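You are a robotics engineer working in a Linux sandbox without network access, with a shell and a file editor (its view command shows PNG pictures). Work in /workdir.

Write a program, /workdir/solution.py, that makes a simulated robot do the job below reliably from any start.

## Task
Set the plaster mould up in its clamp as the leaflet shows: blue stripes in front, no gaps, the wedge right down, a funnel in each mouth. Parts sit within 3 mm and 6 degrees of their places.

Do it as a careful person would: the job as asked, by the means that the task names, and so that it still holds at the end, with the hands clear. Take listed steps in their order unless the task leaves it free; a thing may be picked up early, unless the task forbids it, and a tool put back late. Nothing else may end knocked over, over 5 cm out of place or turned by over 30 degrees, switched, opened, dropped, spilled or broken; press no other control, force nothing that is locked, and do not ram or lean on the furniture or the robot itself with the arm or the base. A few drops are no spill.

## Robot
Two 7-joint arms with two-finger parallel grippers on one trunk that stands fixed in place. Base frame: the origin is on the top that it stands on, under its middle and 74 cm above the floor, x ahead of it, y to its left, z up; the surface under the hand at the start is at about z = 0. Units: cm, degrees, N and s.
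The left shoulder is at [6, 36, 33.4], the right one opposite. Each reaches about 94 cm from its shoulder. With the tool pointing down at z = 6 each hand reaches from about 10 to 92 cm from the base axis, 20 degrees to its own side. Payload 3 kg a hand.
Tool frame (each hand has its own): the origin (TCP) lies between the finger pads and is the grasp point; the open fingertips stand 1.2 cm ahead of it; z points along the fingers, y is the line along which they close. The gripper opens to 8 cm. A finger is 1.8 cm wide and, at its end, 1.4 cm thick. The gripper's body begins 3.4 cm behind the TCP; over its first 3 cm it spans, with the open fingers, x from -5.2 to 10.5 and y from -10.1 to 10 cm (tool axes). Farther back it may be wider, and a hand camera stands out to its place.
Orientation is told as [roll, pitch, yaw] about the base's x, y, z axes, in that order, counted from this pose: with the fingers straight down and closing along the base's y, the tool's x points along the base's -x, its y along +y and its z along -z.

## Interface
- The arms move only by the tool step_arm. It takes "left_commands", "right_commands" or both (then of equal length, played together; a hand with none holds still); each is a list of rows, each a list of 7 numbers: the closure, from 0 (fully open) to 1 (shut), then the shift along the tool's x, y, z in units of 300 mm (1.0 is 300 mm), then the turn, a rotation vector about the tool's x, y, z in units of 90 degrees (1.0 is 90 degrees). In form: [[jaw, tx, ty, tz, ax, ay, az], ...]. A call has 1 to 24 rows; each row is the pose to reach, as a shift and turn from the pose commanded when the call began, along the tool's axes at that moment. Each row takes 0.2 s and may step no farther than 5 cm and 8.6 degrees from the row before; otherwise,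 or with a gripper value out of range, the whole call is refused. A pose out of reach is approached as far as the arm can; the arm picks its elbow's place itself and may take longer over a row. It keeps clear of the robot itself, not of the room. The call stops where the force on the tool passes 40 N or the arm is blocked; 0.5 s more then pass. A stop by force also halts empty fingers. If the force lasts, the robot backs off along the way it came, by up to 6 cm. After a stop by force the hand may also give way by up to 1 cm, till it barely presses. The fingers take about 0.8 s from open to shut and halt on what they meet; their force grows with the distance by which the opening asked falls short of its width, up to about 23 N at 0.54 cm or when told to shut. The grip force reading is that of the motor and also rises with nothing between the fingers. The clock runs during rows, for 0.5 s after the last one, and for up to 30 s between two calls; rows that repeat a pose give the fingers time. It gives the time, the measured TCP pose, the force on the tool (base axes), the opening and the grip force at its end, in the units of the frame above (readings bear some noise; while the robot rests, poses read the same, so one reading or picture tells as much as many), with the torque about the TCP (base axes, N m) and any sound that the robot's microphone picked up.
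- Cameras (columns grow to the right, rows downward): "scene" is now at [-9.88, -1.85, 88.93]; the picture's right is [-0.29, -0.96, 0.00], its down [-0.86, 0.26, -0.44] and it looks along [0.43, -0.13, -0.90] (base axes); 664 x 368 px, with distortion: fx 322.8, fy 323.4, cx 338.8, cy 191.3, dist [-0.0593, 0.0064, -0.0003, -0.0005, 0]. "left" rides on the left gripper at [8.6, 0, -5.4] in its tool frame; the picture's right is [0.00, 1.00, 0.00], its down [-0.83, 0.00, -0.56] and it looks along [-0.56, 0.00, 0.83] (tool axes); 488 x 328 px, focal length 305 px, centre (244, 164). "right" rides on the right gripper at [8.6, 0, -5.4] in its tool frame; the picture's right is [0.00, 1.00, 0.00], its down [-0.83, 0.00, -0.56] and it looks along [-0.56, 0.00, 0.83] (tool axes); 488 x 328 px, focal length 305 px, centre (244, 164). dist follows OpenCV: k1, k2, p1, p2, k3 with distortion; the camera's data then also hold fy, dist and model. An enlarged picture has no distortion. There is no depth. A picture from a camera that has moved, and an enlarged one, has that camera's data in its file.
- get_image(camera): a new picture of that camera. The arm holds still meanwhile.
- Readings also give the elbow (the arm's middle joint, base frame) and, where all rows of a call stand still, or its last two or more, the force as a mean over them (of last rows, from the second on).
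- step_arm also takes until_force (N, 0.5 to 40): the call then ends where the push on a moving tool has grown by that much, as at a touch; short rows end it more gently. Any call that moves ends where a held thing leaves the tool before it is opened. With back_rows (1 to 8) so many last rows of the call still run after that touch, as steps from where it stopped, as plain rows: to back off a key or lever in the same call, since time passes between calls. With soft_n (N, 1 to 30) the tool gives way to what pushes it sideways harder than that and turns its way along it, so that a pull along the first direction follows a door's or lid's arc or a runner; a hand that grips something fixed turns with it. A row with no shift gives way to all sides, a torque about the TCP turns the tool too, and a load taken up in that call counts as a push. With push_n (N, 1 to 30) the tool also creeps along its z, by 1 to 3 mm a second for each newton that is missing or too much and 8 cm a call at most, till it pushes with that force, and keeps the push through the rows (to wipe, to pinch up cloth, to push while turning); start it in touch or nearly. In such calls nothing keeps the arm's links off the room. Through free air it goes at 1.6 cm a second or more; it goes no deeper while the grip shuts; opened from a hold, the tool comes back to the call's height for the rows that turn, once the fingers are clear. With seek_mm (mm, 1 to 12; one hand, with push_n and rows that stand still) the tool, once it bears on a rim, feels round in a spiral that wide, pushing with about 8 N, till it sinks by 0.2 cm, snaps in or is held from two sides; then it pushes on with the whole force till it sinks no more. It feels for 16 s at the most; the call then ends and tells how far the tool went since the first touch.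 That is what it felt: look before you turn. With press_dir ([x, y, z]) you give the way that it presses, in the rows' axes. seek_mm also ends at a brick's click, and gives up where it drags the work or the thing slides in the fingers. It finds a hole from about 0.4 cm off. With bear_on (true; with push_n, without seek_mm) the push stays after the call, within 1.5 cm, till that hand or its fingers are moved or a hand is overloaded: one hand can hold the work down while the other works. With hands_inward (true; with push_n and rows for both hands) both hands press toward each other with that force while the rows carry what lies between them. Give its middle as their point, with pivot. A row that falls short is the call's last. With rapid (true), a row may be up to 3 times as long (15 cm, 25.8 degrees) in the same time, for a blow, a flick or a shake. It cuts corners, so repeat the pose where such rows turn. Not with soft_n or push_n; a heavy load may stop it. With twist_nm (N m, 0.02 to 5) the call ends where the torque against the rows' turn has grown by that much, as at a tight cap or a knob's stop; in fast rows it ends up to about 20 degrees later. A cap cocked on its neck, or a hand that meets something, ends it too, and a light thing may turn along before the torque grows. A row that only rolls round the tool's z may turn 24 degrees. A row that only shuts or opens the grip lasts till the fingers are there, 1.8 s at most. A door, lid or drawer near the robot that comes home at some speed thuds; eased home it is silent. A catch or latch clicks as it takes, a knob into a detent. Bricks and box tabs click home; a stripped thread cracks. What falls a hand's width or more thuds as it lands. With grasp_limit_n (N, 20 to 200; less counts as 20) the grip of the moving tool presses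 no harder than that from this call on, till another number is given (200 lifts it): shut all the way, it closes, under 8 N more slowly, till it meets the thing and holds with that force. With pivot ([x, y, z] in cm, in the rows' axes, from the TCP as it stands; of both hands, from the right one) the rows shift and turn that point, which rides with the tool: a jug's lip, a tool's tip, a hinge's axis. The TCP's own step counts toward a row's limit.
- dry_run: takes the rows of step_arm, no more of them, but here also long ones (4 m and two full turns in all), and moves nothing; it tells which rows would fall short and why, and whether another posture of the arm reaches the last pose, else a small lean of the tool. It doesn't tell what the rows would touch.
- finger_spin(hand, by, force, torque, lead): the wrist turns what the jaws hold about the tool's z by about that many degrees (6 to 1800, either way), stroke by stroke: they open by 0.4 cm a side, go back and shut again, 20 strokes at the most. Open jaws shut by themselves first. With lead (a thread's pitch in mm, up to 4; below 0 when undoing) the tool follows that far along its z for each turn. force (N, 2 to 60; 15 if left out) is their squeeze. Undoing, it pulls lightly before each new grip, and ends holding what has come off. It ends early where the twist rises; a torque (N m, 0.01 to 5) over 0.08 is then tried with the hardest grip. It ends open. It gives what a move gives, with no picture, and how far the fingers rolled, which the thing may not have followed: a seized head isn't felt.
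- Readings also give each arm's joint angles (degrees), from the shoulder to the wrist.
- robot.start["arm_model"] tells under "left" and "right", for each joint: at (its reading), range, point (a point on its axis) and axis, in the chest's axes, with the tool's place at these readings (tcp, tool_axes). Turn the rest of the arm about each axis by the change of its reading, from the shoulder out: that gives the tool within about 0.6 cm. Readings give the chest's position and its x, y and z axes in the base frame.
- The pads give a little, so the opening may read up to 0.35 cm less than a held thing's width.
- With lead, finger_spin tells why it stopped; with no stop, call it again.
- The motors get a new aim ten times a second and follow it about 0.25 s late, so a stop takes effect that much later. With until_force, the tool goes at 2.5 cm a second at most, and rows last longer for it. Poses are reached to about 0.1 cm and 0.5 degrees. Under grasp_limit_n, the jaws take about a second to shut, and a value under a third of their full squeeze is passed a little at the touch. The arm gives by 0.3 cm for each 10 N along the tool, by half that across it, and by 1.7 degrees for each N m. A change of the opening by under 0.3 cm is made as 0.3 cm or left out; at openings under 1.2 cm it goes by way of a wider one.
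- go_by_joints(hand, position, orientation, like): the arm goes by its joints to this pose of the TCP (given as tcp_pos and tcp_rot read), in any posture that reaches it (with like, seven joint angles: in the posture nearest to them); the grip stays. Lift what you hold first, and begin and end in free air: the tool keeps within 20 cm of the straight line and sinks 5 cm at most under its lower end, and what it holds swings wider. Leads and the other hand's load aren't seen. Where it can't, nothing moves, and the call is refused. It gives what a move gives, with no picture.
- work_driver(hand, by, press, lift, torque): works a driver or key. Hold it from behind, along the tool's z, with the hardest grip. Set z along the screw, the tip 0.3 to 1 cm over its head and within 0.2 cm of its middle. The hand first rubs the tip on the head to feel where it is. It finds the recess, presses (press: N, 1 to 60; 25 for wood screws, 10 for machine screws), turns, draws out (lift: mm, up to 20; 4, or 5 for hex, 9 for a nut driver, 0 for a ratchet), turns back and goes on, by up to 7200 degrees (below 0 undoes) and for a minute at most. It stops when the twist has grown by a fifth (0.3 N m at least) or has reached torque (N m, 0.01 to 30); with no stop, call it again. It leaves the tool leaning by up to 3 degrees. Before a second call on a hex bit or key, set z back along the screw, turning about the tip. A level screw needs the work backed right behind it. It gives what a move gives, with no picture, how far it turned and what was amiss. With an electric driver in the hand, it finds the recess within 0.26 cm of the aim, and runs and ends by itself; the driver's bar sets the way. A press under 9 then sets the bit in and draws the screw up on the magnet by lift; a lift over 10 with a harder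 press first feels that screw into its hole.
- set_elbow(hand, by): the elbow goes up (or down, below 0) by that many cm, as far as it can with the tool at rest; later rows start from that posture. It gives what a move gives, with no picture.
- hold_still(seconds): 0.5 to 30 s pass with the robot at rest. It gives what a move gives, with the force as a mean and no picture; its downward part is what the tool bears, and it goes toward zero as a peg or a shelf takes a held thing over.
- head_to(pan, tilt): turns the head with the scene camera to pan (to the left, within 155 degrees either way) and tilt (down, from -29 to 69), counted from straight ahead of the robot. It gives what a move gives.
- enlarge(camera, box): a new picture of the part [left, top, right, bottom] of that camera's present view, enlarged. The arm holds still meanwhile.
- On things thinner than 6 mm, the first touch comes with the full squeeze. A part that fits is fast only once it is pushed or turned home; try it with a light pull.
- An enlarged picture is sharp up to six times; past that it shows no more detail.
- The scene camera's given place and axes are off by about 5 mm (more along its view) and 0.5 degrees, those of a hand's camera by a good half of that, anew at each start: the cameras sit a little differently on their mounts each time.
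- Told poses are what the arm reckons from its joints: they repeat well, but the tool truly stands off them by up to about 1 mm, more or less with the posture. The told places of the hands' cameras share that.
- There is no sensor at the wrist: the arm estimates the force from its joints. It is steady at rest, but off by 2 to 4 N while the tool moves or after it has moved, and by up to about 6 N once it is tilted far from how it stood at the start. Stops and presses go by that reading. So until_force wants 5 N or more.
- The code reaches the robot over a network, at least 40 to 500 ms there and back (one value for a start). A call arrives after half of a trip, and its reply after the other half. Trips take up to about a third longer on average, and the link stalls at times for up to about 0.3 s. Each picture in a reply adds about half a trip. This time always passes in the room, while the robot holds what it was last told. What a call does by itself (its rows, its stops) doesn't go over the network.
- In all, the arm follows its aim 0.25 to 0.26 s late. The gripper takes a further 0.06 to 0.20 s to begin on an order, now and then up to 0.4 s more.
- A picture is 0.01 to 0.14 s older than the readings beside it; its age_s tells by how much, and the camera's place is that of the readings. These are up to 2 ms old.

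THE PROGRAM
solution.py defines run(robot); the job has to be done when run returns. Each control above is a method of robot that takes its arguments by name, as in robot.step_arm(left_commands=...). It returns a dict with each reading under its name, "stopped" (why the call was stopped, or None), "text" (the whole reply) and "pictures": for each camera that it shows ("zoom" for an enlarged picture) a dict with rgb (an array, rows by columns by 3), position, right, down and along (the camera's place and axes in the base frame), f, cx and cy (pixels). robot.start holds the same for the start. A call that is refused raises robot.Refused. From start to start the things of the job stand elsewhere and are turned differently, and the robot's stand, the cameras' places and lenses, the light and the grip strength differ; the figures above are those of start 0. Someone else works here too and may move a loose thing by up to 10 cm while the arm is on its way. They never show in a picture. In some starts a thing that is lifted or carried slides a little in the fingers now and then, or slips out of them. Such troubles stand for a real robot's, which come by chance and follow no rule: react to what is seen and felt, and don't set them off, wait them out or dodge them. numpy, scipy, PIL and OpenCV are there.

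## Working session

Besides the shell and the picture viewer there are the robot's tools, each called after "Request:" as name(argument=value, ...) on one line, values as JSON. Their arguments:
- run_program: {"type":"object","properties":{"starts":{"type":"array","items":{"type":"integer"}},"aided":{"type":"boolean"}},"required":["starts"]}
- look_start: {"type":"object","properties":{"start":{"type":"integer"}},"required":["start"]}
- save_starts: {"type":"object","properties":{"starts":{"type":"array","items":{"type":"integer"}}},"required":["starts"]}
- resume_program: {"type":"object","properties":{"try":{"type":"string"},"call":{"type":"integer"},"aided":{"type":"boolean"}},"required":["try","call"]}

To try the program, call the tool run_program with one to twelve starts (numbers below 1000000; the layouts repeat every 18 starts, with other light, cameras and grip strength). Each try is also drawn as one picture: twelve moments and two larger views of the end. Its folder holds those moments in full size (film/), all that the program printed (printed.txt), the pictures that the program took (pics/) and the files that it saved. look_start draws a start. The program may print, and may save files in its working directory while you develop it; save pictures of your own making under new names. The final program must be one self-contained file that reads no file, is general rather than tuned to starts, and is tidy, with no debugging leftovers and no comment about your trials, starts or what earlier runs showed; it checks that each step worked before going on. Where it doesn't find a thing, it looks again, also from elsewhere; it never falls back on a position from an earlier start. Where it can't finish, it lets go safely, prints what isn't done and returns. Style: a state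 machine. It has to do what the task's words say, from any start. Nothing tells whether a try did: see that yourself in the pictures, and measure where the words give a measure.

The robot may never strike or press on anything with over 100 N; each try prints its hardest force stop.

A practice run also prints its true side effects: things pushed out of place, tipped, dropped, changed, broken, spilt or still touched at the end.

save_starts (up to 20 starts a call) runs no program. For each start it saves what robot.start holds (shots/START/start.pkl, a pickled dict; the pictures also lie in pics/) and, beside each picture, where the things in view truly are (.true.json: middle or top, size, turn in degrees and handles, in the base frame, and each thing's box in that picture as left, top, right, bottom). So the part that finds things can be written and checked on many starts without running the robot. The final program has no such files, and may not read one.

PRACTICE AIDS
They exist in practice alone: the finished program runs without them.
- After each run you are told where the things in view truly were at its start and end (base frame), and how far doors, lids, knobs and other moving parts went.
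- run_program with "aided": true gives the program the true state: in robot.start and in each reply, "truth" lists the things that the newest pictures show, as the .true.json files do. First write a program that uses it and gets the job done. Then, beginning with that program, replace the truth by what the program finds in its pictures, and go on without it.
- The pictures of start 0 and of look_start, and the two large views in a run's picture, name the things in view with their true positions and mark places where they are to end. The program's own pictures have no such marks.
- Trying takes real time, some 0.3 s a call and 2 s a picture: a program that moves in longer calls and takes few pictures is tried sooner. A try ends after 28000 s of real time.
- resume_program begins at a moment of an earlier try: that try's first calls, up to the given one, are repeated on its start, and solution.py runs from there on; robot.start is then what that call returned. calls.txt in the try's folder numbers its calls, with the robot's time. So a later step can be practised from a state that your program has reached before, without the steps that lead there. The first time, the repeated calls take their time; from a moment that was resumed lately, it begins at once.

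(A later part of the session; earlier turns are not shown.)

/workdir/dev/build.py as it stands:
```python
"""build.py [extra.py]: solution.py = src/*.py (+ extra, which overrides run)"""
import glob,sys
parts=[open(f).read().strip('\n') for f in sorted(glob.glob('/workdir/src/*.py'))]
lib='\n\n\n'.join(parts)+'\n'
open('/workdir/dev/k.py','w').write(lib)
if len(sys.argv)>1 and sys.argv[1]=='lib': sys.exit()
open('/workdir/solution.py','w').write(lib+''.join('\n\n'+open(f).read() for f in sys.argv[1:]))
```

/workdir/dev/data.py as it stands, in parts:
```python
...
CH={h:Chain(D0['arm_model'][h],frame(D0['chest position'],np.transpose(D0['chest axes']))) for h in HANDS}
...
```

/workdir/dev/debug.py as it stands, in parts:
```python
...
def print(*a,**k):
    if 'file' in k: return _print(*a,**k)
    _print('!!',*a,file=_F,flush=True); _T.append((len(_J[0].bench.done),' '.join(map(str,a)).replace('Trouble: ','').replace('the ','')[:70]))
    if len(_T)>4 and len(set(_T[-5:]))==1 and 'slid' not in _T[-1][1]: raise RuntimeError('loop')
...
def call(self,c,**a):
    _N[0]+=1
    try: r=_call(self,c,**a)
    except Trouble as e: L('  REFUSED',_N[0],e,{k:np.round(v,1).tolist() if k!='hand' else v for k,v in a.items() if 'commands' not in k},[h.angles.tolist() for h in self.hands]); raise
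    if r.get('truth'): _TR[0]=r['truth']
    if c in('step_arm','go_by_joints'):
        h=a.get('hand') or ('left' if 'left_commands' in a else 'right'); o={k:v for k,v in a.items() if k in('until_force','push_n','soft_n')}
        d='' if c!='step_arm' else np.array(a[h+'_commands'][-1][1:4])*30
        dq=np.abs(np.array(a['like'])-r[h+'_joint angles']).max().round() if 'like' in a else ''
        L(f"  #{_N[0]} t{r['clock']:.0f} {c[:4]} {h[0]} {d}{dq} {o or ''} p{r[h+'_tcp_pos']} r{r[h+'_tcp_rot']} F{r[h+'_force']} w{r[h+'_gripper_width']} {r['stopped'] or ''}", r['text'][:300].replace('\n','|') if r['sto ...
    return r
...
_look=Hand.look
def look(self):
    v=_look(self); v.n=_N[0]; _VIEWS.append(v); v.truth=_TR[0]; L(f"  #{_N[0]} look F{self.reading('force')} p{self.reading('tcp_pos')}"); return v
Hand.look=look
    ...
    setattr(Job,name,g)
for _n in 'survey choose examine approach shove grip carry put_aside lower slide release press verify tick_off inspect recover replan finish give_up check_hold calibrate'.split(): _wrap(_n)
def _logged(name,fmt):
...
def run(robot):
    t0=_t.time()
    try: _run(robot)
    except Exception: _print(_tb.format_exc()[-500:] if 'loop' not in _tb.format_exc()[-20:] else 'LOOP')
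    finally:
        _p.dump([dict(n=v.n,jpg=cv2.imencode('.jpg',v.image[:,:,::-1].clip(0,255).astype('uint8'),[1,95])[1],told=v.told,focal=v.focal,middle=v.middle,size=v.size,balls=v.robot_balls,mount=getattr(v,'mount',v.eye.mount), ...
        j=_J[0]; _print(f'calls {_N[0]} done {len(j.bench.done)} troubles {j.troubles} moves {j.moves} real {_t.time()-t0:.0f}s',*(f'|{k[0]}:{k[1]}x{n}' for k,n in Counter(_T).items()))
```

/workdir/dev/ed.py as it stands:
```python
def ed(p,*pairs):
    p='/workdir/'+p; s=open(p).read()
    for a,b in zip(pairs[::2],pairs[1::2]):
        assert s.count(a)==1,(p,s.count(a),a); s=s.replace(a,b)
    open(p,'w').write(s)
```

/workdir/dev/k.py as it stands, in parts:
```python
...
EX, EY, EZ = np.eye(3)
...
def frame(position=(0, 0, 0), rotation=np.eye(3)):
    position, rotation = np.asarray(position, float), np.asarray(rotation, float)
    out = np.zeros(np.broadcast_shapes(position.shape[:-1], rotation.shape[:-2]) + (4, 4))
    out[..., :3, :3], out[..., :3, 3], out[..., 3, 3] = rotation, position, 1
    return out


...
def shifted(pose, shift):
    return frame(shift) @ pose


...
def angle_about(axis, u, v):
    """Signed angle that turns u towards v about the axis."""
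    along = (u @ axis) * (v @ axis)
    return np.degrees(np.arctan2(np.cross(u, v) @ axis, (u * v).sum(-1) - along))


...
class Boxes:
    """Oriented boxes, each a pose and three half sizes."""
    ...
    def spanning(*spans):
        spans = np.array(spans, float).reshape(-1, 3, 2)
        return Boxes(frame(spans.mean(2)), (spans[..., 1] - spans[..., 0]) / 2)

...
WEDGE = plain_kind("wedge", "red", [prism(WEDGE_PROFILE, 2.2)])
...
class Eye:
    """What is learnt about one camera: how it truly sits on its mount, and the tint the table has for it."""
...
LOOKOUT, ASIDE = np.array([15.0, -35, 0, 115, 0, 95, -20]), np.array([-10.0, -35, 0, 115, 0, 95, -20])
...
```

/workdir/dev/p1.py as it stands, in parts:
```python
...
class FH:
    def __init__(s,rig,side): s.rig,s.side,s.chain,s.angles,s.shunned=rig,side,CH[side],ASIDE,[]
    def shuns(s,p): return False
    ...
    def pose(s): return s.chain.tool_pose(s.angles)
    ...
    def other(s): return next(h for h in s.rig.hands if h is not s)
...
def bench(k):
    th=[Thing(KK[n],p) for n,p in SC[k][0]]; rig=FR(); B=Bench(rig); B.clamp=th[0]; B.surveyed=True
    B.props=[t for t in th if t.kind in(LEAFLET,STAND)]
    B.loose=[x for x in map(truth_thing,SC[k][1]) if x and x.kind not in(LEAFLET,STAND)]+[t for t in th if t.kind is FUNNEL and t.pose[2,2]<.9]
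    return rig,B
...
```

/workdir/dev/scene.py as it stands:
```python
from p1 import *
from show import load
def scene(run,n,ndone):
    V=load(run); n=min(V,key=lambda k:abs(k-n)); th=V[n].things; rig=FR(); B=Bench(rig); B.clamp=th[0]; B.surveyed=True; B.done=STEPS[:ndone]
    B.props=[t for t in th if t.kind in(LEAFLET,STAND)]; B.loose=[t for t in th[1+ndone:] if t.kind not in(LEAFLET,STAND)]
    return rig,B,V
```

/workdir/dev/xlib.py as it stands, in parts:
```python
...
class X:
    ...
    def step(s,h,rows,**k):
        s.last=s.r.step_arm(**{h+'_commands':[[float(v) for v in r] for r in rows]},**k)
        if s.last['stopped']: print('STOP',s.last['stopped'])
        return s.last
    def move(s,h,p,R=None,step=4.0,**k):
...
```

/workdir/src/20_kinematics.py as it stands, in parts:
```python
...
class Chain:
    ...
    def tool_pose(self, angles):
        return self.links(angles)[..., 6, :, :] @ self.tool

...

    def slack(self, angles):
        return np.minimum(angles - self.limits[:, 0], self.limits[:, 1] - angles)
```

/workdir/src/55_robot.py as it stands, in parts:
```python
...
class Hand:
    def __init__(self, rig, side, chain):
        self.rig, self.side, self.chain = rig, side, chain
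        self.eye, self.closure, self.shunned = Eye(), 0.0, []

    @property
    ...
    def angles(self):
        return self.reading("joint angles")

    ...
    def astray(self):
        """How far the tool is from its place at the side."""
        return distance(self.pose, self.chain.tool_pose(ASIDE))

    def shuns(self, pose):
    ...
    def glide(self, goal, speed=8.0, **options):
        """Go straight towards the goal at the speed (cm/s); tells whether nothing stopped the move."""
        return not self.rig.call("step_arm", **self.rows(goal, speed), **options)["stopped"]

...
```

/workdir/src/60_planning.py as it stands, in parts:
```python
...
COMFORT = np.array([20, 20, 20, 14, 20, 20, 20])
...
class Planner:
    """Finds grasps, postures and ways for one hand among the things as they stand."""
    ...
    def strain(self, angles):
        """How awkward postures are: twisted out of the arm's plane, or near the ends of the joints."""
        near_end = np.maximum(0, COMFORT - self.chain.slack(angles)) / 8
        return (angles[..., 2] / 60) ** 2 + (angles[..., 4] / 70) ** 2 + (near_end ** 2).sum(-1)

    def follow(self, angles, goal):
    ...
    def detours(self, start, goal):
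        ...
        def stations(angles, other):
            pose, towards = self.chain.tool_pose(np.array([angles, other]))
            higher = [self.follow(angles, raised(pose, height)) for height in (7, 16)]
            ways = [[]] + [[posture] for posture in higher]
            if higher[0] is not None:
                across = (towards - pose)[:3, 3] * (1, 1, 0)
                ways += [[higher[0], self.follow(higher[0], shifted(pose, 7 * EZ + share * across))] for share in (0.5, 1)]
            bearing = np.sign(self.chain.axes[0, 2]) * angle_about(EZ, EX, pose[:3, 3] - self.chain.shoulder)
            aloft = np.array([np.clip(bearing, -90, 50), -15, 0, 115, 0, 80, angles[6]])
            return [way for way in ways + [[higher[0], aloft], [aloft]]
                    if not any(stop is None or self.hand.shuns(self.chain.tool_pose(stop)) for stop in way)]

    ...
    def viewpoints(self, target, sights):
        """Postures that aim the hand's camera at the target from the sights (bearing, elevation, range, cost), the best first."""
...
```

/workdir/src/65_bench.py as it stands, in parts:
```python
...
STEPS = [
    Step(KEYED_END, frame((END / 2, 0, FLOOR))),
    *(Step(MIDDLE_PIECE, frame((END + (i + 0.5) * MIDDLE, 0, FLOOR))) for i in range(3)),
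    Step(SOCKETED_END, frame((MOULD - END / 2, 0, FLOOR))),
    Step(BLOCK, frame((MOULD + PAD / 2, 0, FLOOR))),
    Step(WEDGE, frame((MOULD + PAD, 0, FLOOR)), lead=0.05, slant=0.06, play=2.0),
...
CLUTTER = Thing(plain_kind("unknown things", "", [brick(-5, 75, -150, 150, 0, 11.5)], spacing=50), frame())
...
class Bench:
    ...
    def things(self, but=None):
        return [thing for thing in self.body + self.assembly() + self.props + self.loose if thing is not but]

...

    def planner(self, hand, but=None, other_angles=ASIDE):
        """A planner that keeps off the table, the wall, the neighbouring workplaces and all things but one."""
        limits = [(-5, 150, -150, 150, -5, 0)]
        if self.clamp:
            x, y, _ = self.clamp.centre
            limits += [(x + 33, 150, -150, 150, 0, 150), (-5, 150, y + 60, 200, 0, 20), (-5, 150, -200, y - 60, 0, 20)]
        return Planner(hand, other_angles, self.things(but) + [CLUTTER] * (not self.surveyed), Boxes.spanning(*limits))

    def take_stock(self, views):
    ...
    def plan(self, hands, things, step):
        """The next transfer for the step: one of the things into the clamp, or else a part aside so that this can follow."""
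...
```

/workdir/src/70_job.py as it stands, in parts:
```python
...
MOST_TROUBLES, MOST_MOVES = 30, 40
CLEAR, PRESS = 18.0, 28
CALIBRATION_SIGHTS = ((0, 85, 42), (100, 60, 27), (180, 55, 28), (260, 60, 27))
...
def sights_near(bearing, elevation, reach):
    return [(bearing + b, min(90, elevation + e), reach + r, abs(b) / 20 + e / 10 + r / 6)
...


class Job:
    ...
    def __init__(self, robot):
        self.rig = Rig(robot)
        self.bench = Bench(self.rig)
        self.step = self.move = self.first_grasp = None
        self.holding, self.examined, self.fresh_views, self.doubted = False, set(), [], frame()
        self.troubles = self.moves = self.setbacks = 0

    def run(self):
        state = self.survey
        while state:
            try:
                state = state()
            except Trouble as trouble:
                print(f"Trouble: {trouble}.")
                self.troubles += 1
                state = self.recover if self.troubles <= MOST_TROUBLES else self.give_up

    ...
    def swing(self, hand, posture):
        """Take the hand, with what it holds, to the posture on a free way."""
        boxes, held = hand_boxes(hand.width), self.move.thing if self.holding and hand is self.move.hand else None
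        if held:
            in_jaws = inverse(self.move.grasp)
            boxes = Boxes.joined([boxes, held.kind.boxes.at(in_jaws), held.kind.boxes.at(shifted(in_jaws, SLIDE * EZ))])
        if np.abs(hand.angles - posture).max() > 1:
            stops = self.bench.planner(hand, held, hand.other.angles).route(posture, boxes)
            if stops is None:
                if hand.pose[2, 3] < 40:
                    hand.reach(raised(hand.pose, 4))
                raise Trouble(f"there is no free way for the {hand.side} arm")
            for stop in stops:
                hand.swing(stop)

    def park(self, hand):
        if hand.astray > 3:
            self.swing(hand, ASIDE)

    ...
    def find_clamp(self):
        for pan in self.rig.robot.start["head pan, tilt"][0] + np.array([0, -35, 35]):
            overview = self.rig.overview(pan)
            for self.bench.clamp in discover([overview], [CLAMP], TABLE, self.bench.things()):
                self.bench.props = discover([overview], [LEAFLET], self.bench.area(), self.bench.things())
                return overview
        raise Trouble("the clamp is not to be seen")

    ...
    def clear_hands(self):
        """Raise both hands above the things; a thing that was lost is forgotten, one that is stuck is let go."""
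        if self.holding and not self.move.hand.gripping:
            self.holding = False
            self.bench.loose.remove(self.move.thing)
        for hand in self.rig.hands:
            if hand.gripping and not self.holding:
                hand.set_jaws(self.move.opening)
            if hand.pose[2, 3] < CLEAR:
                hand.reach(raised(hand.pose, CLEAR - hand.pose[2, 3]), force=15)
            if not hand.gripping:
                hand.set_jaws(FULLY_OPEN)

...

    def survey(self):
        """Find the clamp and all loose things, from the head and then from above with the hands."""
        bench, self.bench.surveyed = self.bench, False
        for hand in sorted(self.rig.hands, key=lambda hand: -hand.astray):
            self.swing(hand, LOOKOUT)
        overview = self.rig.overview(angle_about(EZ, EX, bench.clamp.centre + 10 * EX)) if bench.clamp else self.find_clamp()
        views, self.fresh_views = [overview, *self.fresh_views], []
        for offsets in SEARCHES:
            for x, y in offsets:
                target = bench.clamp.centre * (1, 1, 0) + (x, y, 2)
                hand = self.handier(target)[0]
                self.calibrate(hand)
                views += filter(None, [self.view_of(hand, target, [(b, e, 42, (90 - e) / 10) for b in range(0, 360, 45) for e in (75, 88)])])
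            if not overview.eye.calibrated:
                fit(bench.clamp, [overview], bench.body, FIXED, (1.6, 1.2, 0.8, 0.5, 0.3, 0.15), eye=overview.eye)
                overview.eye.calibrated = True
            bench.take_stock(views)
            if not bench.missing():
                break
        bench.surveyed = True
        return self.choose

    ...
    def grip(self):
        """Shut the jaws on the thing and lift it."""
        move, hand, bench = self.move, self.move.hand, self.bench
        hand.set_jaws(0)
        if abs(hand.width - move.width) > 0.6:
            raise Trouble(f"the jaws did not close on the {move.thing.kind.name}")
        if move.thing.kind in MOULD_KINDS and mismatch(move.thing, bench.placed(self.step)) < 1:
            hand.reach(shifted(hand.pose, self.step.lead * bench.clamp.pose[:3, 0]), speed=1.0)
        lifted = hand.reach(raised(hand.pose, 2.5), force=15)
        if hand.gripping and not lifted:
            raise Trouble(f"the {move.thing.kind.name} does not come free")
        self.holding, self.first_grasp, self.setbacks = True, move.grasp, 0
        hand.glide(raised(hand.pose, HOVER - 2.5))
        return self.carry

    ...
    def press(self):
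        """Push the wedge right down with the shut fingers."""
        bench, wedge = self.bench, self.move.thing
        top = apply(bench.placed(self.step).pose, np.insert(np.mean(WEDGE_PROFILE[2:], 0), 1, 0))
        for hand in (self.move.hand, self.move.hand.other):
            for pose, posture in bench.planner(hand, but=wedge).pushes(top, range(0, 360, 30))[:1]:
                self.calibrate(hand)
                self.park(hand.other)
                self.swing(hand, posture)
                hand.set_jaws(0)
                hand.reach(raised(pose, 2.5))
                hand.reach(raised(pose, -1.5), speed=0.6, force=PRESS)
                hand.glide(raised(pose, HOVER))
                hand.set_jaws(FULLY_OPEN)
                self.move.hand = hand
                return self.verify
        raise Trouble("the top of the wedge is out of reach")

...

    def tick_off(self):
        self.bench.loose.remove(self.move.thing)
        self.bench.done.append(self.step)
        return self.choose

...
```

```bash
cd /workdir/dev; python3 - <<'E'
from ed import ed
ed('src/20_kinematics.py','''    def slack(self, angles):''','''    def bearing(self, point):
        """The angle of the first joint at which the arm faces the point."""
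        return np.sign(self.axes[0, 2]) * angle_about(EZ, EX, point - self.shoulder)

    def slack(self, angles):''')
ed('src/60_planning.py','''            bearing = np.sign(self.chain.axes[0, 2]) * angle_about(EZ, EX, pose[:3, 3] - self.chain.shoulder)
            aloft = np.array([np.clip(bearing, -90, 50), -15, 0, 115, 0, 80, angles[6]])
''','''            aloft = np.array([np.clip(self.chain.bearing(pose[:3, 3]), -90, 50), -15, 0, 115, 0, 80, angles[6]])
''','''twisted out of the arm's plane, or near the ends of the joints."""
        near_end = np.maximum(0, COMFORT - self.chain.slack(angles)) / 8
        return (angles[..., 2] / 60) ** 2 + (angles[..., 4] / 70) ** 2 + (near_end ** 2).sum(-1)
''','''twisted out of the arm's plane, stretched, or near the ends of the joints."""
        near_end, stretch = np.maximum(0, COMFORT - self.chain.slack(angles)) / 8, np.maximum(0, 62 - angles[..., 3]) / 10
        return (angles[..., 2] / 60) ** 2 + (angles[..., 4] / 70) ** 2 + stretch ** 2 + (near_end ** 2).sum(-1)
''')
ed('src/55_robot.py','''        self.eye, self.closure, self.shunned = Eye(), 0.0, []
''','''        self.eye, self.closure, self.shunned, self.aside = Eye(), 0.0, [], ASIDE
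''','''self.chain.tool_pose(ASIDE))
''','''self.chain.tool_pose(self.aside))

    def make_way_for(self, point):
        """Choose the place at the side so that the other arm can work at the point."""
        self.aside = np.r_[np.clip(self.chain.bearing(point) - 50, -70, ASIDE[0]), ASIDE[1:]]
''')
ed('src/65_bench.py','''    def planner(self, hand, but=None, other_angles=ASIDE):''','''    def planner(self, hand, but=None, other_angles=None):''',
'''        return Planner(hand, other_angles, self.things(but) + [CLUTTER] * (not self.surveyed), Boxes.spanning(*limits))
''','''        things = self.things(but) + [CLUTTER] * (not self.surveyed)
        return Planner(hand, hand.other.aside if other_angles is None else other_angles, things, Boxes.spanning(*limits))
''')
ed('src/70_job.py','self.swing(hand, ASIDE)','self.swing(hand, hand.aside)',
'''        state = self.survey
        while''','''        state = self.draw_back
        while''',
'''                return overview
''','''                for hand in self.rig.hands:
                    hand.make_way_for(self.bench.clamp.centre)
                return overview
''',
'''    def survey(self):
''','''    def draw_back(self):
        """Take the hands away from the wall behind the table."""
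        for hand in self.rig.hands:
            if hand.pose[0, 3] > FAR:
                hand.glide(shifted(hand.pose, (FAR - hand.pose[0, 3], 0, 2)), speed=5)
        return self.survey

    def survey(self):
''','CLEAR, PRESS = 18.0, 28','CLEAR, FAR, PRESS = 18.0, 52.0, 28',
'''            if stops is None:
                if hand.pose[2, 3] < 40:
''','''            if stops is None:
                hand.shunned.append(hand.chain.tool_pose(posture))
                if hand.pose[2, 3] < 40:
''',
'''        self.holding, self.first_grasp, self.setbacks = True, move.grasp, 0
''','''        self.holding, self.pressed, self.first_grasp, self.setbacks = True, False, move.grasp, 0
''',
'''                self.move.hand = hand
''','''                self.move.hand, self.pressed = hand, True
''',
'''    def tick_off(self):
''','''    def tick_off(self):
        if self.step.kind is WEDGE and not self.pressed:
            return self.press
''',
'''        self.holding, self.examined, self.fresh_views, self.doubted = False, set(), [], frame()
''','''        self.holding = self.pressed = False
        self.examined, self.fresh_views, self.doubted = set(), [], frame()
''')
s=open('debug.py').read()
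s=s.replace("'survey choose","'draw_back survey choose")
s=s.replace("v=_look(self); v.n=_N[0]; _VIEWS.append(v); v.truth=_TR[0];","v=_look(self); import copy; c=copy.copy(v); c.n=_N[0]; c.image=cv2.imencode('.jpg',v.image[:,:,::-1].clip(0,255).astype('uint8'),[1,95])[1]; _VIEWS.append(c); c.truth=_TR[0];")
s=s.replace("jpg=cv2.imencode('.jpg',v.image[:,:,::-1].clip(0,255).astype('uint8'),[1,95])[1],told","jpg=v.image,told")
s=s.replace("""{r['stopped'] or ''}", r['text']""","""{r['stopped'] or ''} {('q'+str(np.round(r[h+'_joint angles']).astype(int).tolist())) if 'like' in a else ''}", r['text']""")
s=s.replace("real {_t.time()-t0:.0f}s'","real {_t.time()-t0:.0f}s {__import__('resource').getrusage(0).ru_maxrss//1024}MB'")
open('debug.py','w').write(s)
s=open('p1.py').read()
s=s.replace("s.angles,s.shunned=rig,side,CH[side],ASIDE,[]","s.angles,s.shunned,s.aside=rig,side,CH[side],ASIDE,[],ASIDE\n    make_way_for=Hand.make_way_for")
s=s.replace("B.clamp=th[0]; B.surveyed=True\n","B.clamp=th[0]; B.surveyed=True\n    for h in rig.hands: h.make_way_for(B.clamp.centre)\n")
open('p1.py','w').write(s)
s=open('scene.py').read()
s=s.replace("    return rig,B,V","    for h in rig.hands: h.make_way_for(B.clamp.centre)\n    return rig,B,V")
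open('scene.py','w').write(s)
E
python3 build.py lib; cat > r2.py <<'E'
from scene import *
import resource
rig,B,V=scene('020_start4',375,7); h=rig.hands[0]; print(rig.hands[1].aside)
for b,*r in CALIBRATION_SIGHTS: print(b,len(B.planner(h).viewpoints(B.clamp.centre,sights_near(b,*r))))
print(resource.getrusage(0).ru_maxrss//1024)
t0=time.time(); m=B.plan(rig.hands,B.loose,STEPS[7]); print(m.hand.side,m.cost,time.time()-t0)
print(resource.getrusage(0).ru_maxrss//1024)
E
python3 r2.py
```

```text
[-66.6 -35.    0.  115.    0.   95.  -20. ]
0 4
100 0
180 0
260 2
326
right 2.310965346561255 1.0543396472930908
326
```

```bash
cd /workdir; python3 dev/build.py dev/debug.py
```

```text
(no output)
```

Request:
run_program(starts=[0,4,7,9,12,14,20,21,26,28,31], aided=true)

```text
start 0: the program ran to its end; ended at 891 s after 537 calls; force stops 0; side effects: none; picture: runs/021_start0/film.png
truly, at the start (base frame, cm): keyed mould end middle [20.6, -11.4, 3.9], turned -155.0 degrees; middle mould piece middle [33.1, 6.0, 3.9], turned -4.0 degrees; middle mould piece middle [41.7, -48.4, 3.9], turned 49.0 degrees; socketed mould end middle [19.1, 5.2, 3.9], turned 54.0 degrees; pressure block middle [48.8, -29.4, 3.5], turned 166.0 degrees; red wedge middle [28.9, -30.9, 5.7], turned -89.0 degrees; slip funnel middle [28.6, -12.0, 2.9], turned -89.0 degrees; slip funnel middle [28.6, -16.6, 2.9], turned -89.0 degrees; slip funnel middle [28.7, -21.2, 2.9], turned -89.0 degrees; slip funnel middle [28.8, -25.8, 2.9], turned -89.0 degrees; leaflet middle [64.5, -19.2, 13.3], turned -90.0 degrees; funnel stand middle [28.7, -21.3, 1.1], turned -89.0 degrees
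truly, at the end (base frame, cm): keyed mould end middle [39.4, -6.0, 5.1], turned -90.0 degrees; middle mould piece middle [39.5, -18.1, 5.1], turned -90.0 degrees; middle mould piece middle [39.5, -9.6, 5.1], turned -90.0 degrees; middle mould piece middle [39.5, -13.9, 5.1], turned -90.0 degrees; socketed mould end middle [39.5, -21.5, 5.1], turned -90.0 degrees; pressure block middle [39.5, -24.0, 4.7], turned -90.0 degrees; red wedge middle [39.4, -26.5, 6.4], turned -90.0 degrees; slip funnel middle [39.5, -20.1, 9.7], turned -155.0 degrees; slip funnel middle [39.5, -15.8, 9.7], turned -134.0 degrees; slip funnel middle [39.5, -11.6, 9.7], turned 45.0 degrees; slip funnel middle [39.4, -7.3, 9.7], turned 165.0 degrees
calls 537 done 11 troubles 0 moves 12 real 987s 881MB

start 4: the program ran to its end; ended at 969 s after 620 calls; force stops 0; side effects: gm funnel4 is still touched; picture: runs/021_start4/film.png
truly, at the start (base frame, cm): keyed mould end middle [45.1, -41.5, 3.9], turned 177.0 degrees; middle mould piece middle [20.3, -74.4, 3.9], turned 15.0 degrees; middle mould piece middle [12.6, -15.5, 3.9], turned 25.0 degrees; middle mould piece middle [10.9, -52.0, 3.9], turned 116.0 degrees; socketed mould end middle [50.1, -31.9, 3.9], turned -169.0 degrees; pressure block middle [40.9, -81.6, 3.5], turned -131.0 degrees; red wedge middle [38.5, -71.3, 0.8], turned -126.0 degrees; slip funnel middle [22.9, -29.7, 2.9], turned -76.0 degrees; slip funnel middle [24.1, -34.2, 2.9], turned -76.0 degrees; slip funnel middle [25.2, -38.6, 2.9], turned -76.0 degrees; slip funnel middle [26.4, -43.1, 2.9], turned -76.0 degrees; middle fountain dish middle [48.5, 14.5, 1.3], turned -90.0 degrees; large fountain dish middle [34.5, 9.5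, 1.3], turned -90.0 degrees; leaflet middle [64.9, 32.0, 13.3], turned -90.0 degrees; bud spout middle [26.5, 18.0, 1.9], turned 90.0 degrees; blue underglaze pot middle [17.5, -107.8, 2.3], turned -100.0 degrees
truly, at the end (base frame, cm): keyed mould end middle [39.5, -36.0, 5.1], turned -90.0 degrees; middle mould piece middle [39.5, -39.7, 5.1], turned -90.0 degrees; middle mould piece middle [39.6, -43.9, 5.1], turned -90.0 degrees; middle mould piece middle [39.6, -48.1, 5.1], turned -90.0 degrees; socketed mould end middle [39.5, -51.5, 5.1], turned -90.0 degrees; pressure block middle [39.5, -54.0, 4.7], turned -90.0 degrees; red wedge middle [39.5, -56.5, 6.4], turned -90.0 degrees; slip funnel middle [39.6, -37.4, 9.7], turned -23.0 degrees; slip funnel middle [24.1, -34.2, 2.9], turned -76.0 degrees; slip funnel middle [25.2, -38.6, 2.9], turned -76.0 degrees; slip funnel middle [29.7, -37.2, 23.8], turned -62.0 degrees; funnel stand middle [25.2, -38.7, 1.1], turned -76.0 degrees; leaflet middle [64.9, -44.1, 13.3], turned -91.0 degrees
LOOP
calls 620 done 8 troubles 9 moves 15 real 1041s 328MB |7:go_by_joints was refused: it found no way there; nothing moved.x4 |8:hand met something on its way to funnel.x1 |8:go_by_joints was refused: it found no way there; nothing moved.x5

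start 7: the program ran to its end; ended at 762 s after 504 calls; force stops 0; side effects: none; picture: runs/021_start7/film.png
truly, at the start (base frame, cm): keyed mould end middle [36.8, 12.5, 3.9], turned -173.0 degrees; middle mould piece middle [24.5, -3.4, 3.9], turned 9.0 degrees; middle mould piece middle [48.4, 4.0, 3.9], turned 44.0 degrees; middle mould piece middle [20.2, -38.8, 3.9], turned -8.0 degrees; socketed mould end middle [28.5, 24.8, 3.9], turned -97.0 degrees; pressure block middle [50.1, -26.0, 3.5], turned -106.0 degrees; red wedge middle [30.9, -35.0, 5.7], turned -87.0 degrees; slip funnel middle [29.6, 9.4, 2.0], turned -25.0 degrees; slip funnel middle [30.3, -20.8, 2.9], turned -87.0 degrees; slip funnel middle [30.5, -25.4, 2.9], turned -87.0 degrees; slip funnel middle [30.7, -30.0, 2.9], turned -87.0 degrees; leaflet middle [64.8, -7.2, 13.3], turned -90.0 degrees; funnel stand middle [30.5, -25.4, 1.1], turned -87.0 degrees
truly, at the end (base frame, cm): keyed mould end middle [39.5, -1.1, 5.1], turned -90.0 degrees; middle mould piece middle [39.5, -8.9, 5.1], turned -90.0 degrees; middle mould piece middle [39.5, -4.7, 5.1], turned -90.0 degrees; middle mould piece middle [39.6, -13.1, 5.1], turned -90.0 degrees; socketed mould end middle [39.5, -16.5, 5.1], turned -90.0 degrees; pressure block middle [70.2, -34.4, 1.0], turned 68.0 degrees; red wedge middle [30.9, -35.0, 5.7], turned -87.0 degrees; slip funnel middle [29.6, 9.4, 2.0], turned -25.0 degrees; slip funnel middle [30.3, -20.8, 2.9], turned -87.0 degrees; slip funnel middle [30.5, -25.4, 2.9], turned -87.0 degrees; slip funnel middle [30.7, -30.0, 2.9], turned -87.0 degrees; funnel stand middle [30.5, -25.4, 1.1], turned -87.0 degrees
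LOOP
calls 504 done 5 troubles 6 moves 8 real 856s 328MB |0:left arm was stopped on its way: stopped (left hand): held thing left x1 |5:left arm was stopped on its way: stopped (left hand): held thing left x1 |5:there is no way to take pressure block.x5

start 9: the program ran to its end; ended at 890 s after 538 calls; force stops 0; side effects: none; picture: runs/021_start9/film.png
truly, at the start (base frame, cm): keyed mould end middle [35.6, 12.7, 3.9], turned 36.0 degrees; middle mould piece middle [37.2, -34.4, 3.9], turned -2.0 degrees; middle mould piece middle [31.4, 20.8, 3.9], turned 114.0 degrees; middle mould piece middle [41.6, -20.2, 3.9], turned 3.0 degrees; socketed mould end middle [29.0, 3.9, 3.9], turned 100.0 degrees; pressure block middle [27.4, -34.9, 3.5], turned -158.0 degrees; red wedge middle [26.4, -24.0, 5.7], turned -78.0 degrees; slip funnel middle [21.3, 5.1, 2.0], turned -179.0 degrees; slip funnel middle [23.5, -10.0, 2.9], turned -78.0 degrees; slip funnel middle [24.4, -14.5, 2.9], turned -78.0 degrees; slip funnel middle [25.4, -19.0, 2.9], turned -78.0 degrees; leaflet middle [55.8, -2.9, 13.3], turned -91.0 degrees
truly, at the end (base frame, cm): keyed mould end middle [34.5, -1.1, 5.1], turned -90.0 degrees; middle mould piece middle [34.5, -8.9, 5.1], turned -90.0 degrees; middle mould piece middle [34.5, -13.1, 5.1], turned -90.0 degrees; middle mould piece middle [34.5, -4.7, 5.1], turned -90.0 degrees; socketed mould end middle [34.5, -16.6, 5.1], turned -91.0 degrees; pressure block middle [34.5, -19.1, 4.7], turned -91.0 degrees; red wedge middle [34.5, -21.5, 6.4], turned -91.0 degrees; slip funnel middle [34.5, -2.5, 9.7], turned -155.0 degrees; slip funnel middle [34.5, -6.7, 9.7], turned 55.0 degrees; slip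 funnel middle [34.5, -10.9, 9.7], turned 50.0 degrees; slip funnel middle [34.5, -15.1, 9.7], turned 175.0 degrees
calls 538 done 11 troubles 0 moves 12 real 975s 341MB

start 12: the program ran to its end; ended at 915 s after 584 calls; force stops 0; side effects: none; picture: runs/021_start12/film.png
truly, at the start (base frame, cm): keyed mould end middle [33.8, 38.1, 3.9], turned 164.0 degrees; middle mould piece middle [48.7, -5.1, 3.9], turned -160.0 degrees; middle mould piece middle [29.5, 19.9, 3.9], turned -62.0 degrees; middle mould piece middle [33.7, -32.7, 3.9], turned -74.0 degrees; socketed mould end middle [13.5, 4.7, 3.9], turned 122.0 degrees; pressure block middle [46.6, -21.1, 3.5], turned -48.0 degrees; red wedge middle [24.6, -21.6, 0.8], turned -138.0 degrees; slip funnel middle [27.5, 7.5, 2.9], turned -90.0 degrees; slip funnel middle [27.5, 2.9, 2.9], turned -90.0 degrees; slip funnel middle [27.5, -1.7, 2.9], turned -90.0 degrees; slip funnel middle [27.5, -6.3, 2.9], turned -90.0 degrees; leaflet middle [64.1, -1.5, 13.3], turned -91.0 degrees; large fountain dish middle [34.5, 54.5, 1.3], turned -90.0 degrees; funnel stand middle [27.5, -1.7, 1.1], turned -90.0 degrees; middle fountain dish middle [48.5, 59.5, 1.3], turned -90.0 degrees
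truly, at the end (base frame, cm): keyed mould end middle [39.4, 8.9, 5.1], turned -90.0 degrees; middle mould piece middle [39.5, 5.3, 5.1], turned -90.0 degrees; middle mould piece middle [39.5, 1.1, 5.1], turned -90.0 degrees; middle mould piece middle [46.3, -23.1, 4.2], turned -92.0 degrees; socketed mould end middle [13.5, 4.7, 3.9], turned 122.0 degrees; pressure block middle [52.1, -23.4, 2.6], turned -2.0 degrees; red wedge middle [24.6, -21.6, 0.8], turned -138.0 degrees; slip funnel middle [27.5, 7.5, 2.9], turned -90.0 degrees; slip funnel middle [27.5, 2.9, 2.9], turned -90.0 degrees; slip funnel middle [27.5, -1.7, 2.9], turned -90.0 degrees; slip funnel middle [27.5, -6.3, 2.9], turned -90.0 degrees
LOOP
calls 584 done 3 troubles 7 moves 8 real 1025s 328MB |0:right arm was stopped on its way: stopped (right hand): held thing lefx1 |0:keyed mould end slipped from jaws.x1 |1:left arm was stopped on its way: stopped (left hand): held thing left x1 |3:no middle mould piece is to be seen.x5

start 14: the program ran to its end; ended at 1164 s after 667 calls; force stops 0; side effects: none; picture: runs/021_start14/film.png
truly, at the start (base frame, cm): keyed mould end middle [38.6, 13.6, 3.9], turned -125.0 degrees; middle mould piece middle [14.0, -20.9, 3.9], turned -161.0 degrees; middle mould piece middle [11.0, -6.0, 3.9], turned 174.0 degrees; middle mould piece middle [31.1, -37.4, 3.9], turned -60.0 degrees; socketed mould end middle [14.4, 1.2, 3.9], turned 71.0 degrees; pressure block middle [22.4, -27.3, 3.5], turned -79.0 degrees; red wedge middle [23.5, -16.3, 5.7], turned -89.0 degrees; slip funnel middle [15.8, 7.7, 2.0], turned -79.0 degrees; slip funnel middle [23.3, -2.1, 2.9], turned -89.0 degrees; slip funnel middle [23.4, -6.7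, 2.9], turned -89.0 degrees; slip funnel middle [23.4, -11.3, 2.9], turned -89.0 degrees; leaflet middle [55.7, -14.9, 13.3], turned -92.0 degrees
truly, at the end (base frame, cm): keyed mould end middle [34.5, 4.0, 5.1], turned -90.0 degrees; middle mould piece middle [34.4, -8.1, 5.1], turned -90.0 degrees; middle mould piece middle [34.4, -3.9, 5.1], turned -90.0 degrees; middle mould piece middle [34.5, 0.4, 5.1], turned -90.0 degrees; socketed mould end middle [34.4, -11.5, 5.1], turned -90.0 degrees; pressure block middle [34.4, -14.0, 4.7], turned -90.0 degrees; red wedge middle [34.5, -16.5, 6.4], turned -90.0 degrees; slip funnel middle [34.5, 2.6, 9.7], turned -133.0 degrees; slip funnel middle [34.4, -1.6, 9.7], turned -127.0 degrees; slip funnel middle [34.5, -10.1, 9.7], turned -167.0 degrees; slip funnel middle [34.5, -5.9, 9.7], turned 66.0 degrees
calls 667 done 11 troubles 0 moves 15 real 1283s 494MB

start 20: the program ran to its end; ended at 869 s after 503 calls; force stops 0; side effects: none; picture: runs/021_start20/film.png
truly, at the start (base frame, cm): keyed mould end middle [24.8, 24.3, 3.9], turned -155.0 degrees; middle mould piece middle [17.5, -21.7, 3.9], turned 170.0 degrees; middle mould piece middle [27.3, 33.1, 3.9], turned 73.0 degrees; middle mould piece middle [44.4, -31.9, 3.9], turned -137.0 degrees; socketed mould end middle [46.1, 20.4, 3.9], turned -1.0 degrees; pressure block middle [45.4, -1.7, 3.5], turned -11.0 degrees; red wedge middle [30.6, -8.4, 5.7], turned -69.0 degrees; slip funnel middle [23.9, 9.2, 2.9], turned -69.0 degrees; slip funnel middle [25.5, 4.9, 2.9], turned -69.0 degrees; slip funnel middle [27.1, 0.6, 2.9], turned -69.0 degrees; slip funnel middle [28.8, -3.7, 2.9], turned -69.0 degrees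; leaflet middle [61.0, 6.6, 13.3], turned -87.0 degrees; large fountain dish middle [34.5, 59.5, 1.3], turned -90.0 degrees; middle fountain dish middle [48.5, 64.5, 1.3], turned -90.0 degrees; funnel stand middle [27.2, 0.6, 1.1], turned -69.0 degrees
truly, at the end (base frame, cm): keyed mould end middle [39.5, 13.9, 5.1], turned -90.0 degrees; middle mould piece middle [39.5, 1.9, 5.1], turned -90.0 degrees; middle mould piece middle [39.4, 6.1, 5.1], turned -90.0 degrees; middle mould piece middle [39.5, 10.3, 5.1], turned -90.0 degrees; socketed mould end middle [39.5, -1.5, 5.1], turned -90.0 degrees; pressure block middle [39.4, -4.0, 4.7], turned -90.0 degrees; red wedge middle [39.5, -6.5, 6.4], turned -90.0 degrees; slip funnel middle [39.5, 12.5, 9.7], turned 41.0 degrees; slip funnel middle [39.5, 8.3, 9.7], turned 63.0 degrees; slip funnel middle [39.5, 4.1, 9.7], turned 44.0 degrees; slip funnel middle [39.6, 0.0, 9.7], turned 31.0 degrees
calls 503 done 11 troubles 0 moves 11 real 929s 368MB

start 21: the program ran to its end; ended at 498 s after 340 calls; force stops 0; side effects: none; picture: runs/021_start21/film.png
truly, at the start (base frame, cm): keyed mould end middle [24.3, 22.0, 3.9], turned -33.0 degrees; middle mould piece middle [32.5, -29.0, 3.9], turned 159.0 degrees; middle mould piece middle [44.4, 24.0, 3.9], turned 49.0 degrees; middle mould piece middle [45.5, -43.9, 3.9], turned -77.0 degrees; socketed mould end middle [40.9, 9.7, 3.9], turned 60.0 degrees; pressure block middle [49.6, -6.4, 3.5], turned -5.0 degrees; red wedge middle [27.5, -21.4, 5.7], turned -90.0 degrees; slip funnel middle [23.6, 5.6, 2.0], turned 39.0 degrees; slip funnel middle [27.5, -7.1, 2.9], turned -90.0 degrees; slip funnel middle [27.5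, -11.7, 2.9], turned -90.0 degrees; slip funnel middle [27.5, -16.3, 2.9], turned -90.0 degrees; leaflet middle [62.9, -6.8, 13.3], turned -88.0 degrees; middle fountain dish middle [48.5, 49.5, 1.3], turned -90.0 degrees; large fountain dish middle [34.5, 44.5, 1.3], turned -90.0 degrees; funnel stand middle [27.5, -11.8, 1.1], turned -90.0 degrees
truly, at the end (base frame, cm): keyed mould end middle [39.5, -1.1, 5.1], turned -90.0 degrees; middle mould piece middle [39.5, -8.9, 5.1], turned -90.0 degrees; middle mould piece middle [39.5, -4.7, 5.1], turned -90.0 degrees; middle mould piece middle [32.9, -12.7, 3.2], turned 179.0 degrees; socketed mould end middle [40.9, 9.7, 3.9], turned 60.0 degrees; pressure block middle [49.6, -6.4, 3.5], turned -5.0 degrees; red wedge middle [27.4, -21.4, 5.7], turned -90.0 degrees; slip funnel middle [23.6, 5.6, 2.0], turned 39.0 degrees; slip funnel middle [27.4, -7.1, 2.9], turned -90.0 degrees; slip funnel middle [27.3, -11.6, 2.9], turned -69.0 degrees; slip funnel middle [27.4, -16.3, 2.9], turned -90.0 degrees; funnel stand middle [27.3, -11.7, 1.1], turned -90.0 degrees
LOOP
calls 340 done 3 troubles 5 moves 4 real 609s 328MB |3:right arm was stopped on its way: stopped (right hand): held thing lefx1 |3:there is no way to take middle mould piece.x5

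start 26: the program ran to its end; ended at 962 s after 549 calls; force stops 0; side effects: none; picture: runs/021_start26/film.png
truly, at the start (base frame, cm): keyed mould end middle [20.6, -4.9, 3.9], turned 175.0 degrees; middle mould piece middle [28.7, -30.6, 3.9], turned 82.0 degrees; middle mould piece middle [21.1, 8.6, 3.9], turned 108.0 degrees; middle mould piece middle [44.2, -36.5, 3.9], turned 40.0 degrees; socketed mould end middle [50.6, -7.3, 3.9], turned -179.0 degrees; pressure block middle [18.9, -15.7, 3.5], turned 4.0 degrees; red wedge middle [26.1, -19.7, 3.0], turned 106.0 degrees; slip funnel middle [29.5, 0.9, 2.9], turned -95.0 degrees; slip funnel middle [29.1, -3.7, 2.9], turned -95.0 degrees; slip funnel middle [28.7, -8.3, 2.9], turned -95.0 degrees; slip funnel middle [28.5, -12.8, 2.9], turned -96.0 degrees; leaflet middle [65.2, -9.2, 13.3], turned -90.0 degrees; funnel stand middle [28.7, -8.3, 1.1], turned -95.0 degrees
truly, at the end (base frame, cm): keyed mould end middle [39.4, 3.9, 5.1], turned -90.0 degrees; middle mould piece middle [39.5, 0.3, 5.1], turned -90.0 degrees; middle mould piece middle [39.5, -3.9, 5.1], turned -90.0 degrees; middle mould piece middle [39.5, -8.1, 5.1], turned -90.0 degrees; socketed mould end middle [39.4, -11.5, 5.1], turned -90.0 degrees; pressure block middle [39.5, -14.0, 4.7], turned -90.0 degrees; red wedge middle [39.5, -16.5, 6.4], turned -90.0 degrees; slip funnel middle [39.5, -5.9, 9.7], turned -45.0 degrees; slip funnel middle [39.5, -10.1, 9.7], turned 175.0 degrees; slip funnel middle [39.4, -1.6, 9.7], turned -49.0 degrees; slip funnel middle [39.4, 2.6, 9.7], turned -169.0 degrees
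calls 549 done 11 troubles 0 moves 12 real 1006s 344MB

start 28: the program ran to its end; ended at 457 s after 308 calls; force stops 0; side effects: gm last is still touched; picture: runs/021_start28/film.png
truly, at the start (base frame, cm): keyed mould end middle [20.6, 21.5, 3.9], turned 164.0 degrees; middle mould piece middle [36.1, -27.9, 3.9], turned 103.0 degrees; middle mould piece middle [29.6, 20.4, 3.9], turned -140.0 degrees; middle mould piece middle [46.8, -25.2, 3.9], turned 160.0 degrees; socketed mould end middle [38.2, 21.1, 3.9], turned -163.0 degrees; pressure block middle [23.9, -27.8, 3.5], turned -109.0 degrees; red wedge middle [26.1, -15.6, 5.7], turned -76.0 degrees; slip funnel middle [21.4, 2.7, 2.9], turned -76.0 degrees; slip funnel middle [22.6, -1.8, 2.9], turned -76.0 degrees; slip funnel middle [23.7, -6.3, 2.9], turned -76.0 degrees; slip funnel middle [24.8, -10.7, 2.9], turned -76.0 degrees; leaflet middle [63.2, -2.5, 13.3], turned -92.0 degrees; middle fountain dish middle [48.5, 54.5, 1.3], turned -90.0 degrees; large fountain dish middle [34.5, 49.5, 1.3], turned -90.0 degrees
truly, at the end (base frame, cm): keyed mould end middle [39.5, 3.9, 5.1], turned -90.0 degrees; middle mould piece middle [39.5, -8.1, 5.1], turned -90.0 degrees; middle mould piece middle [39.5, 0.3, 5.1], turned -90.0 degrees; middle mould piece middle [39.5, -3.9, 5.1], turned -90.0 degrees; socketed mould end middle [32.7, 22.6, 16.1], turned -93.0 degrees; pressure block middle [23.9, -27.8, 3.5], turned -109.0 degrees; red wedge middle [26.1, -15.6, 5.7], turned -76.0 degrees; slip funnel middle [21.4, 2.7, 2.9], turned -76.0 degrees; slip funnel middle [22.6, -1.8, 2.9], turned -76.0 degrees; slip funnel middle [23.7, -6.3, 2.9], turned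 -76.0 degrees; slip funnel middle [24.8, -10.7, 2.9], turned -76.0 degrees; large fountain dish middle [34.5, 49.5, 1.3], turned -90.0 degrees; funnel stand middle [23.7, -6.3, 1.1], turned -76.0 degrees; bud spout middle [26.5, 58.0, 1.9], turned 90.0 degrees; leaflet middle [63.2, -2.5, 13.3], turned -92.0 degrees
LOOP
calls 308 done 4 troubles 5 moves 6 real 600s 328MB |4:left arm was stopped on its way: stopped (left hand): held thing left x1 |4:go_by_joints was refused: it found no way there; nothing moved.x5

start 31: the program ran to its end; ended at 1057 s after 623 calls; force stops 0; side effects: none; picture: runs/021_start31/film.png
truly, at the start (base frame, cm): keyed mould end middle [47.5, -0.2, 3.9], turned -97.0 degrees; middle mould piece middle [16.3, -8.4, 3.9], turned 58.0 degrees; middle mould piece middle [36.1, 17.4, 3.9], turned 158.0 degrees; middle mould piece middle [57.2, -42.2, 3.9], turned -141.0 degrees; socketed mould end middle [47.7, 13.3, 3.9], turned 170.0 degrees; pressure block middle [44.7, -29.6, 3.5], turned -151.0 degrees; red wedge middle [33.1, -27.5, 0.8], turned -164.0 degrees; slip funnel middle [27.5, 8.1, 2.0], turned 106.0 degrees; slip funnel middle [29.0, -8.2, 2.9], turned -83.0 degrees; slip funnel middle [29.6, -12.7, 2.9], turned -83.0 degrees; slip funnel middle [30.2, -17.3, 2.9], turned -83.0 degrees; leaflet middle [62.1, -1.8, 13.3], turned -90.0 degrees; funnel stand middle [29.6, -12.8, 1.1], turned -83.0 degrees
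truly, at the end (base frame, cm): keyed mould end middle [39.5, 3.9, 5.1], turned -90.0 degrees; middle mould piece middle [39.5, -8.1, 5.1], turned -90.0 degrees; middle mould piece middle [39.5, 0.3, 5.1], turned -90.0 degrees; middle mould piece middle [39.5, -3.9, 5.1], turned -90.0 degrees; socketed mould end middle [39.4, -11.5, 5.1], turned -90.0 degrees; pressure block middle [39.5, -14.0, 4.7], turned -90.0 degrees; red wedge middle [39.5, -16.5, 6.4], turned -90.0 degrees; slip funnel middle [39.5, 2.6, 9.7], turned 117.0 degrees; slip funnel middle [39.5, -5.7, 9.7], turned -127.0 degrees; slip funnel middle [39.4, -10.0, 9.7], turned -161.0 degrees; slip funnel middle [39.5, -1.7, 9.7], turned -67.0 degrees
calls 623 done 11 troubles 1 moves 14 real 1081s 349MB |2:middle mould piece slipped from jaws.x1
```

```bash
cd /workdir; for r in runs/02[01]_*; do grep -v 'look F' $r/log.txt | grep -B4 'held thing left the tool.*measured one.$\|slipped from' | grep '#\|slipped' | grep -v '==' | sed 's/F\[[^]]*\]//; s/stopped (.*one/DROP/; s/{.*}//; s/  */ /g' | cut -c1-110 | sed "s/^/${r:5} /" | tail -8; done 2>/dev/null | head -70
```

```text
020_start16  #202 t360 step l [ 0.54 -0.02 -6.48] p[38.85, -30.66, 14.7] r[-0.2, 4.8, 55.4] w5.6 
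020_start16  #205 t362 go_b l 3.0 p[38.81, -30.64, 21.53] r[-0.2, 4.7, 55.3] w5.6 
020_start16  #206 t364 go_b l 112.0 p[42.5, -24.58, 20.43] r[0.0, 4.0, 32.0] w0.0 DROP 
020_start7  #192 t333 step l [-2.81 0. -5.86] p[21.05, -38.93, 15.88] r[0.1, -25.5, 172.4] w5.59 
020_start7  #195 t336 go_b l 8.0 p[21.06, -39.03, 22.95] r[0.0, -25.6, 172.4] w5.59 
020_start7  #196 t338 go_b l 72.0 p[23.95, -37.08, 23.25] r[0.4, -25.2, 165.6] w0.0 DROP 
021_start12  #68 t127 step r [ 0.54 0.01 -6.48] p[33.37, 38.2, 15.33] r[0.1, 4.7, -15.1] w5.61 
021_start12  #71 t131 go_b r 20.0 p[40.76, 14.34, 19.42] r[0.3, 3.0, 70.8] w0.0 DROP q[44, 22, 12, 110, -6, 52, -11] 
021_start12  #156 t291 step l [ 0. 0.02 -2.5 ] p[46.23, 31.31, 8.84] r[0.5, 0.1, 45.0] w5.61 
021_start12  #157 t293 step l [ 0.01 0.06 -6.5 ] p[46.22, 31.41, 14.53] r[0.3, -0.1, 45.0] w1.2 stopped in row 5 (left han
021_start12 !! Trouble: the keyed mould end slipped from the jaws.
021_start12  #289 t498 step l [ 0. -0.05 -6.5 ] p[33.67, -32.46, 14.64] r[-0.4, 0.0, -73.4] w5.61 
021_start12  #292 t501 go_b l 42.0 p[40.98, -19.41, 18.99] r[0.0, -0.5, -80.3] w0.0 DROP q[67, 28, -11, 102, 7, 50, -27] 
021_start21  #197 t336 step r [-0.59 0.05 -6.47] p[45.36, -43.66, 14.69] r[0.5, -5.2, 102.6] w5.59 
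021_start21  #200 t340 go_b r 2.0 p[39.49, -13.71, 18.53] r[-0.4, -4.5, 90.0] w0.23 DROP q[19, -11, 15, 157, 12, 32, -67] 
021_start28  #232 t358 go_b l 0.0 p[37.56, 21.03, 21.75] r[0.2, -0.3, -164.3] w5.6 q[26, -24, -1, 163, 0, 42, -139] 
021_start28  #233 t360 go_b l 90.0 p[39.49, 17.17, 22.35] r[-0.3, 0.4, -154.4] w0.67 DROP q[30, -19, 0, 156, -1, 42, -124]
021_start31  #150 t274 step r [-0.21 0. -2.49] p[57.28, -42.06, 8.23] r[0.1, -4.7, 38.4] w5.6 
021_start31  #151 t276 step r [-0.53 0.01 -6.48] p[57.31, -42.08, 12.31] r[0.1, -4.7, 38.4] w2.33 stopped in row 4 (right 
021_start31 !! Trouble: the middle mould piece slipped from the jaws.
021_start7  #79 t146 go_b l 1.0 p[36.46, 12.42, 22.32] r[0.0, -5.1, -173.0] w5.59 q[30, -17, 7, 154, 8, 47, -142] 
021_start7  #80 t148 go_b l 90.0 p[36.78, 11.6, 22.34] r[-0.2, -4.9, -167.7] w0.48 DROP q[30, -16, 8, 152, 8, 46, -136] 
021_start7  #362 t606 go_b l 2.0 p[50.06, -26.55, 21.53] r[-0.1, -0.5, -106.5] w5.59 q[54, 48, 1, 64, -1, 68, -51] 
021_start7  #363 t607 go_b l 28.0 p[47.41, -25.75, 20.95] r[-0.1, -0.8, -102.5] w0.0 DROP q[55, 42, 2, 74, 0, 63, -46] 
```

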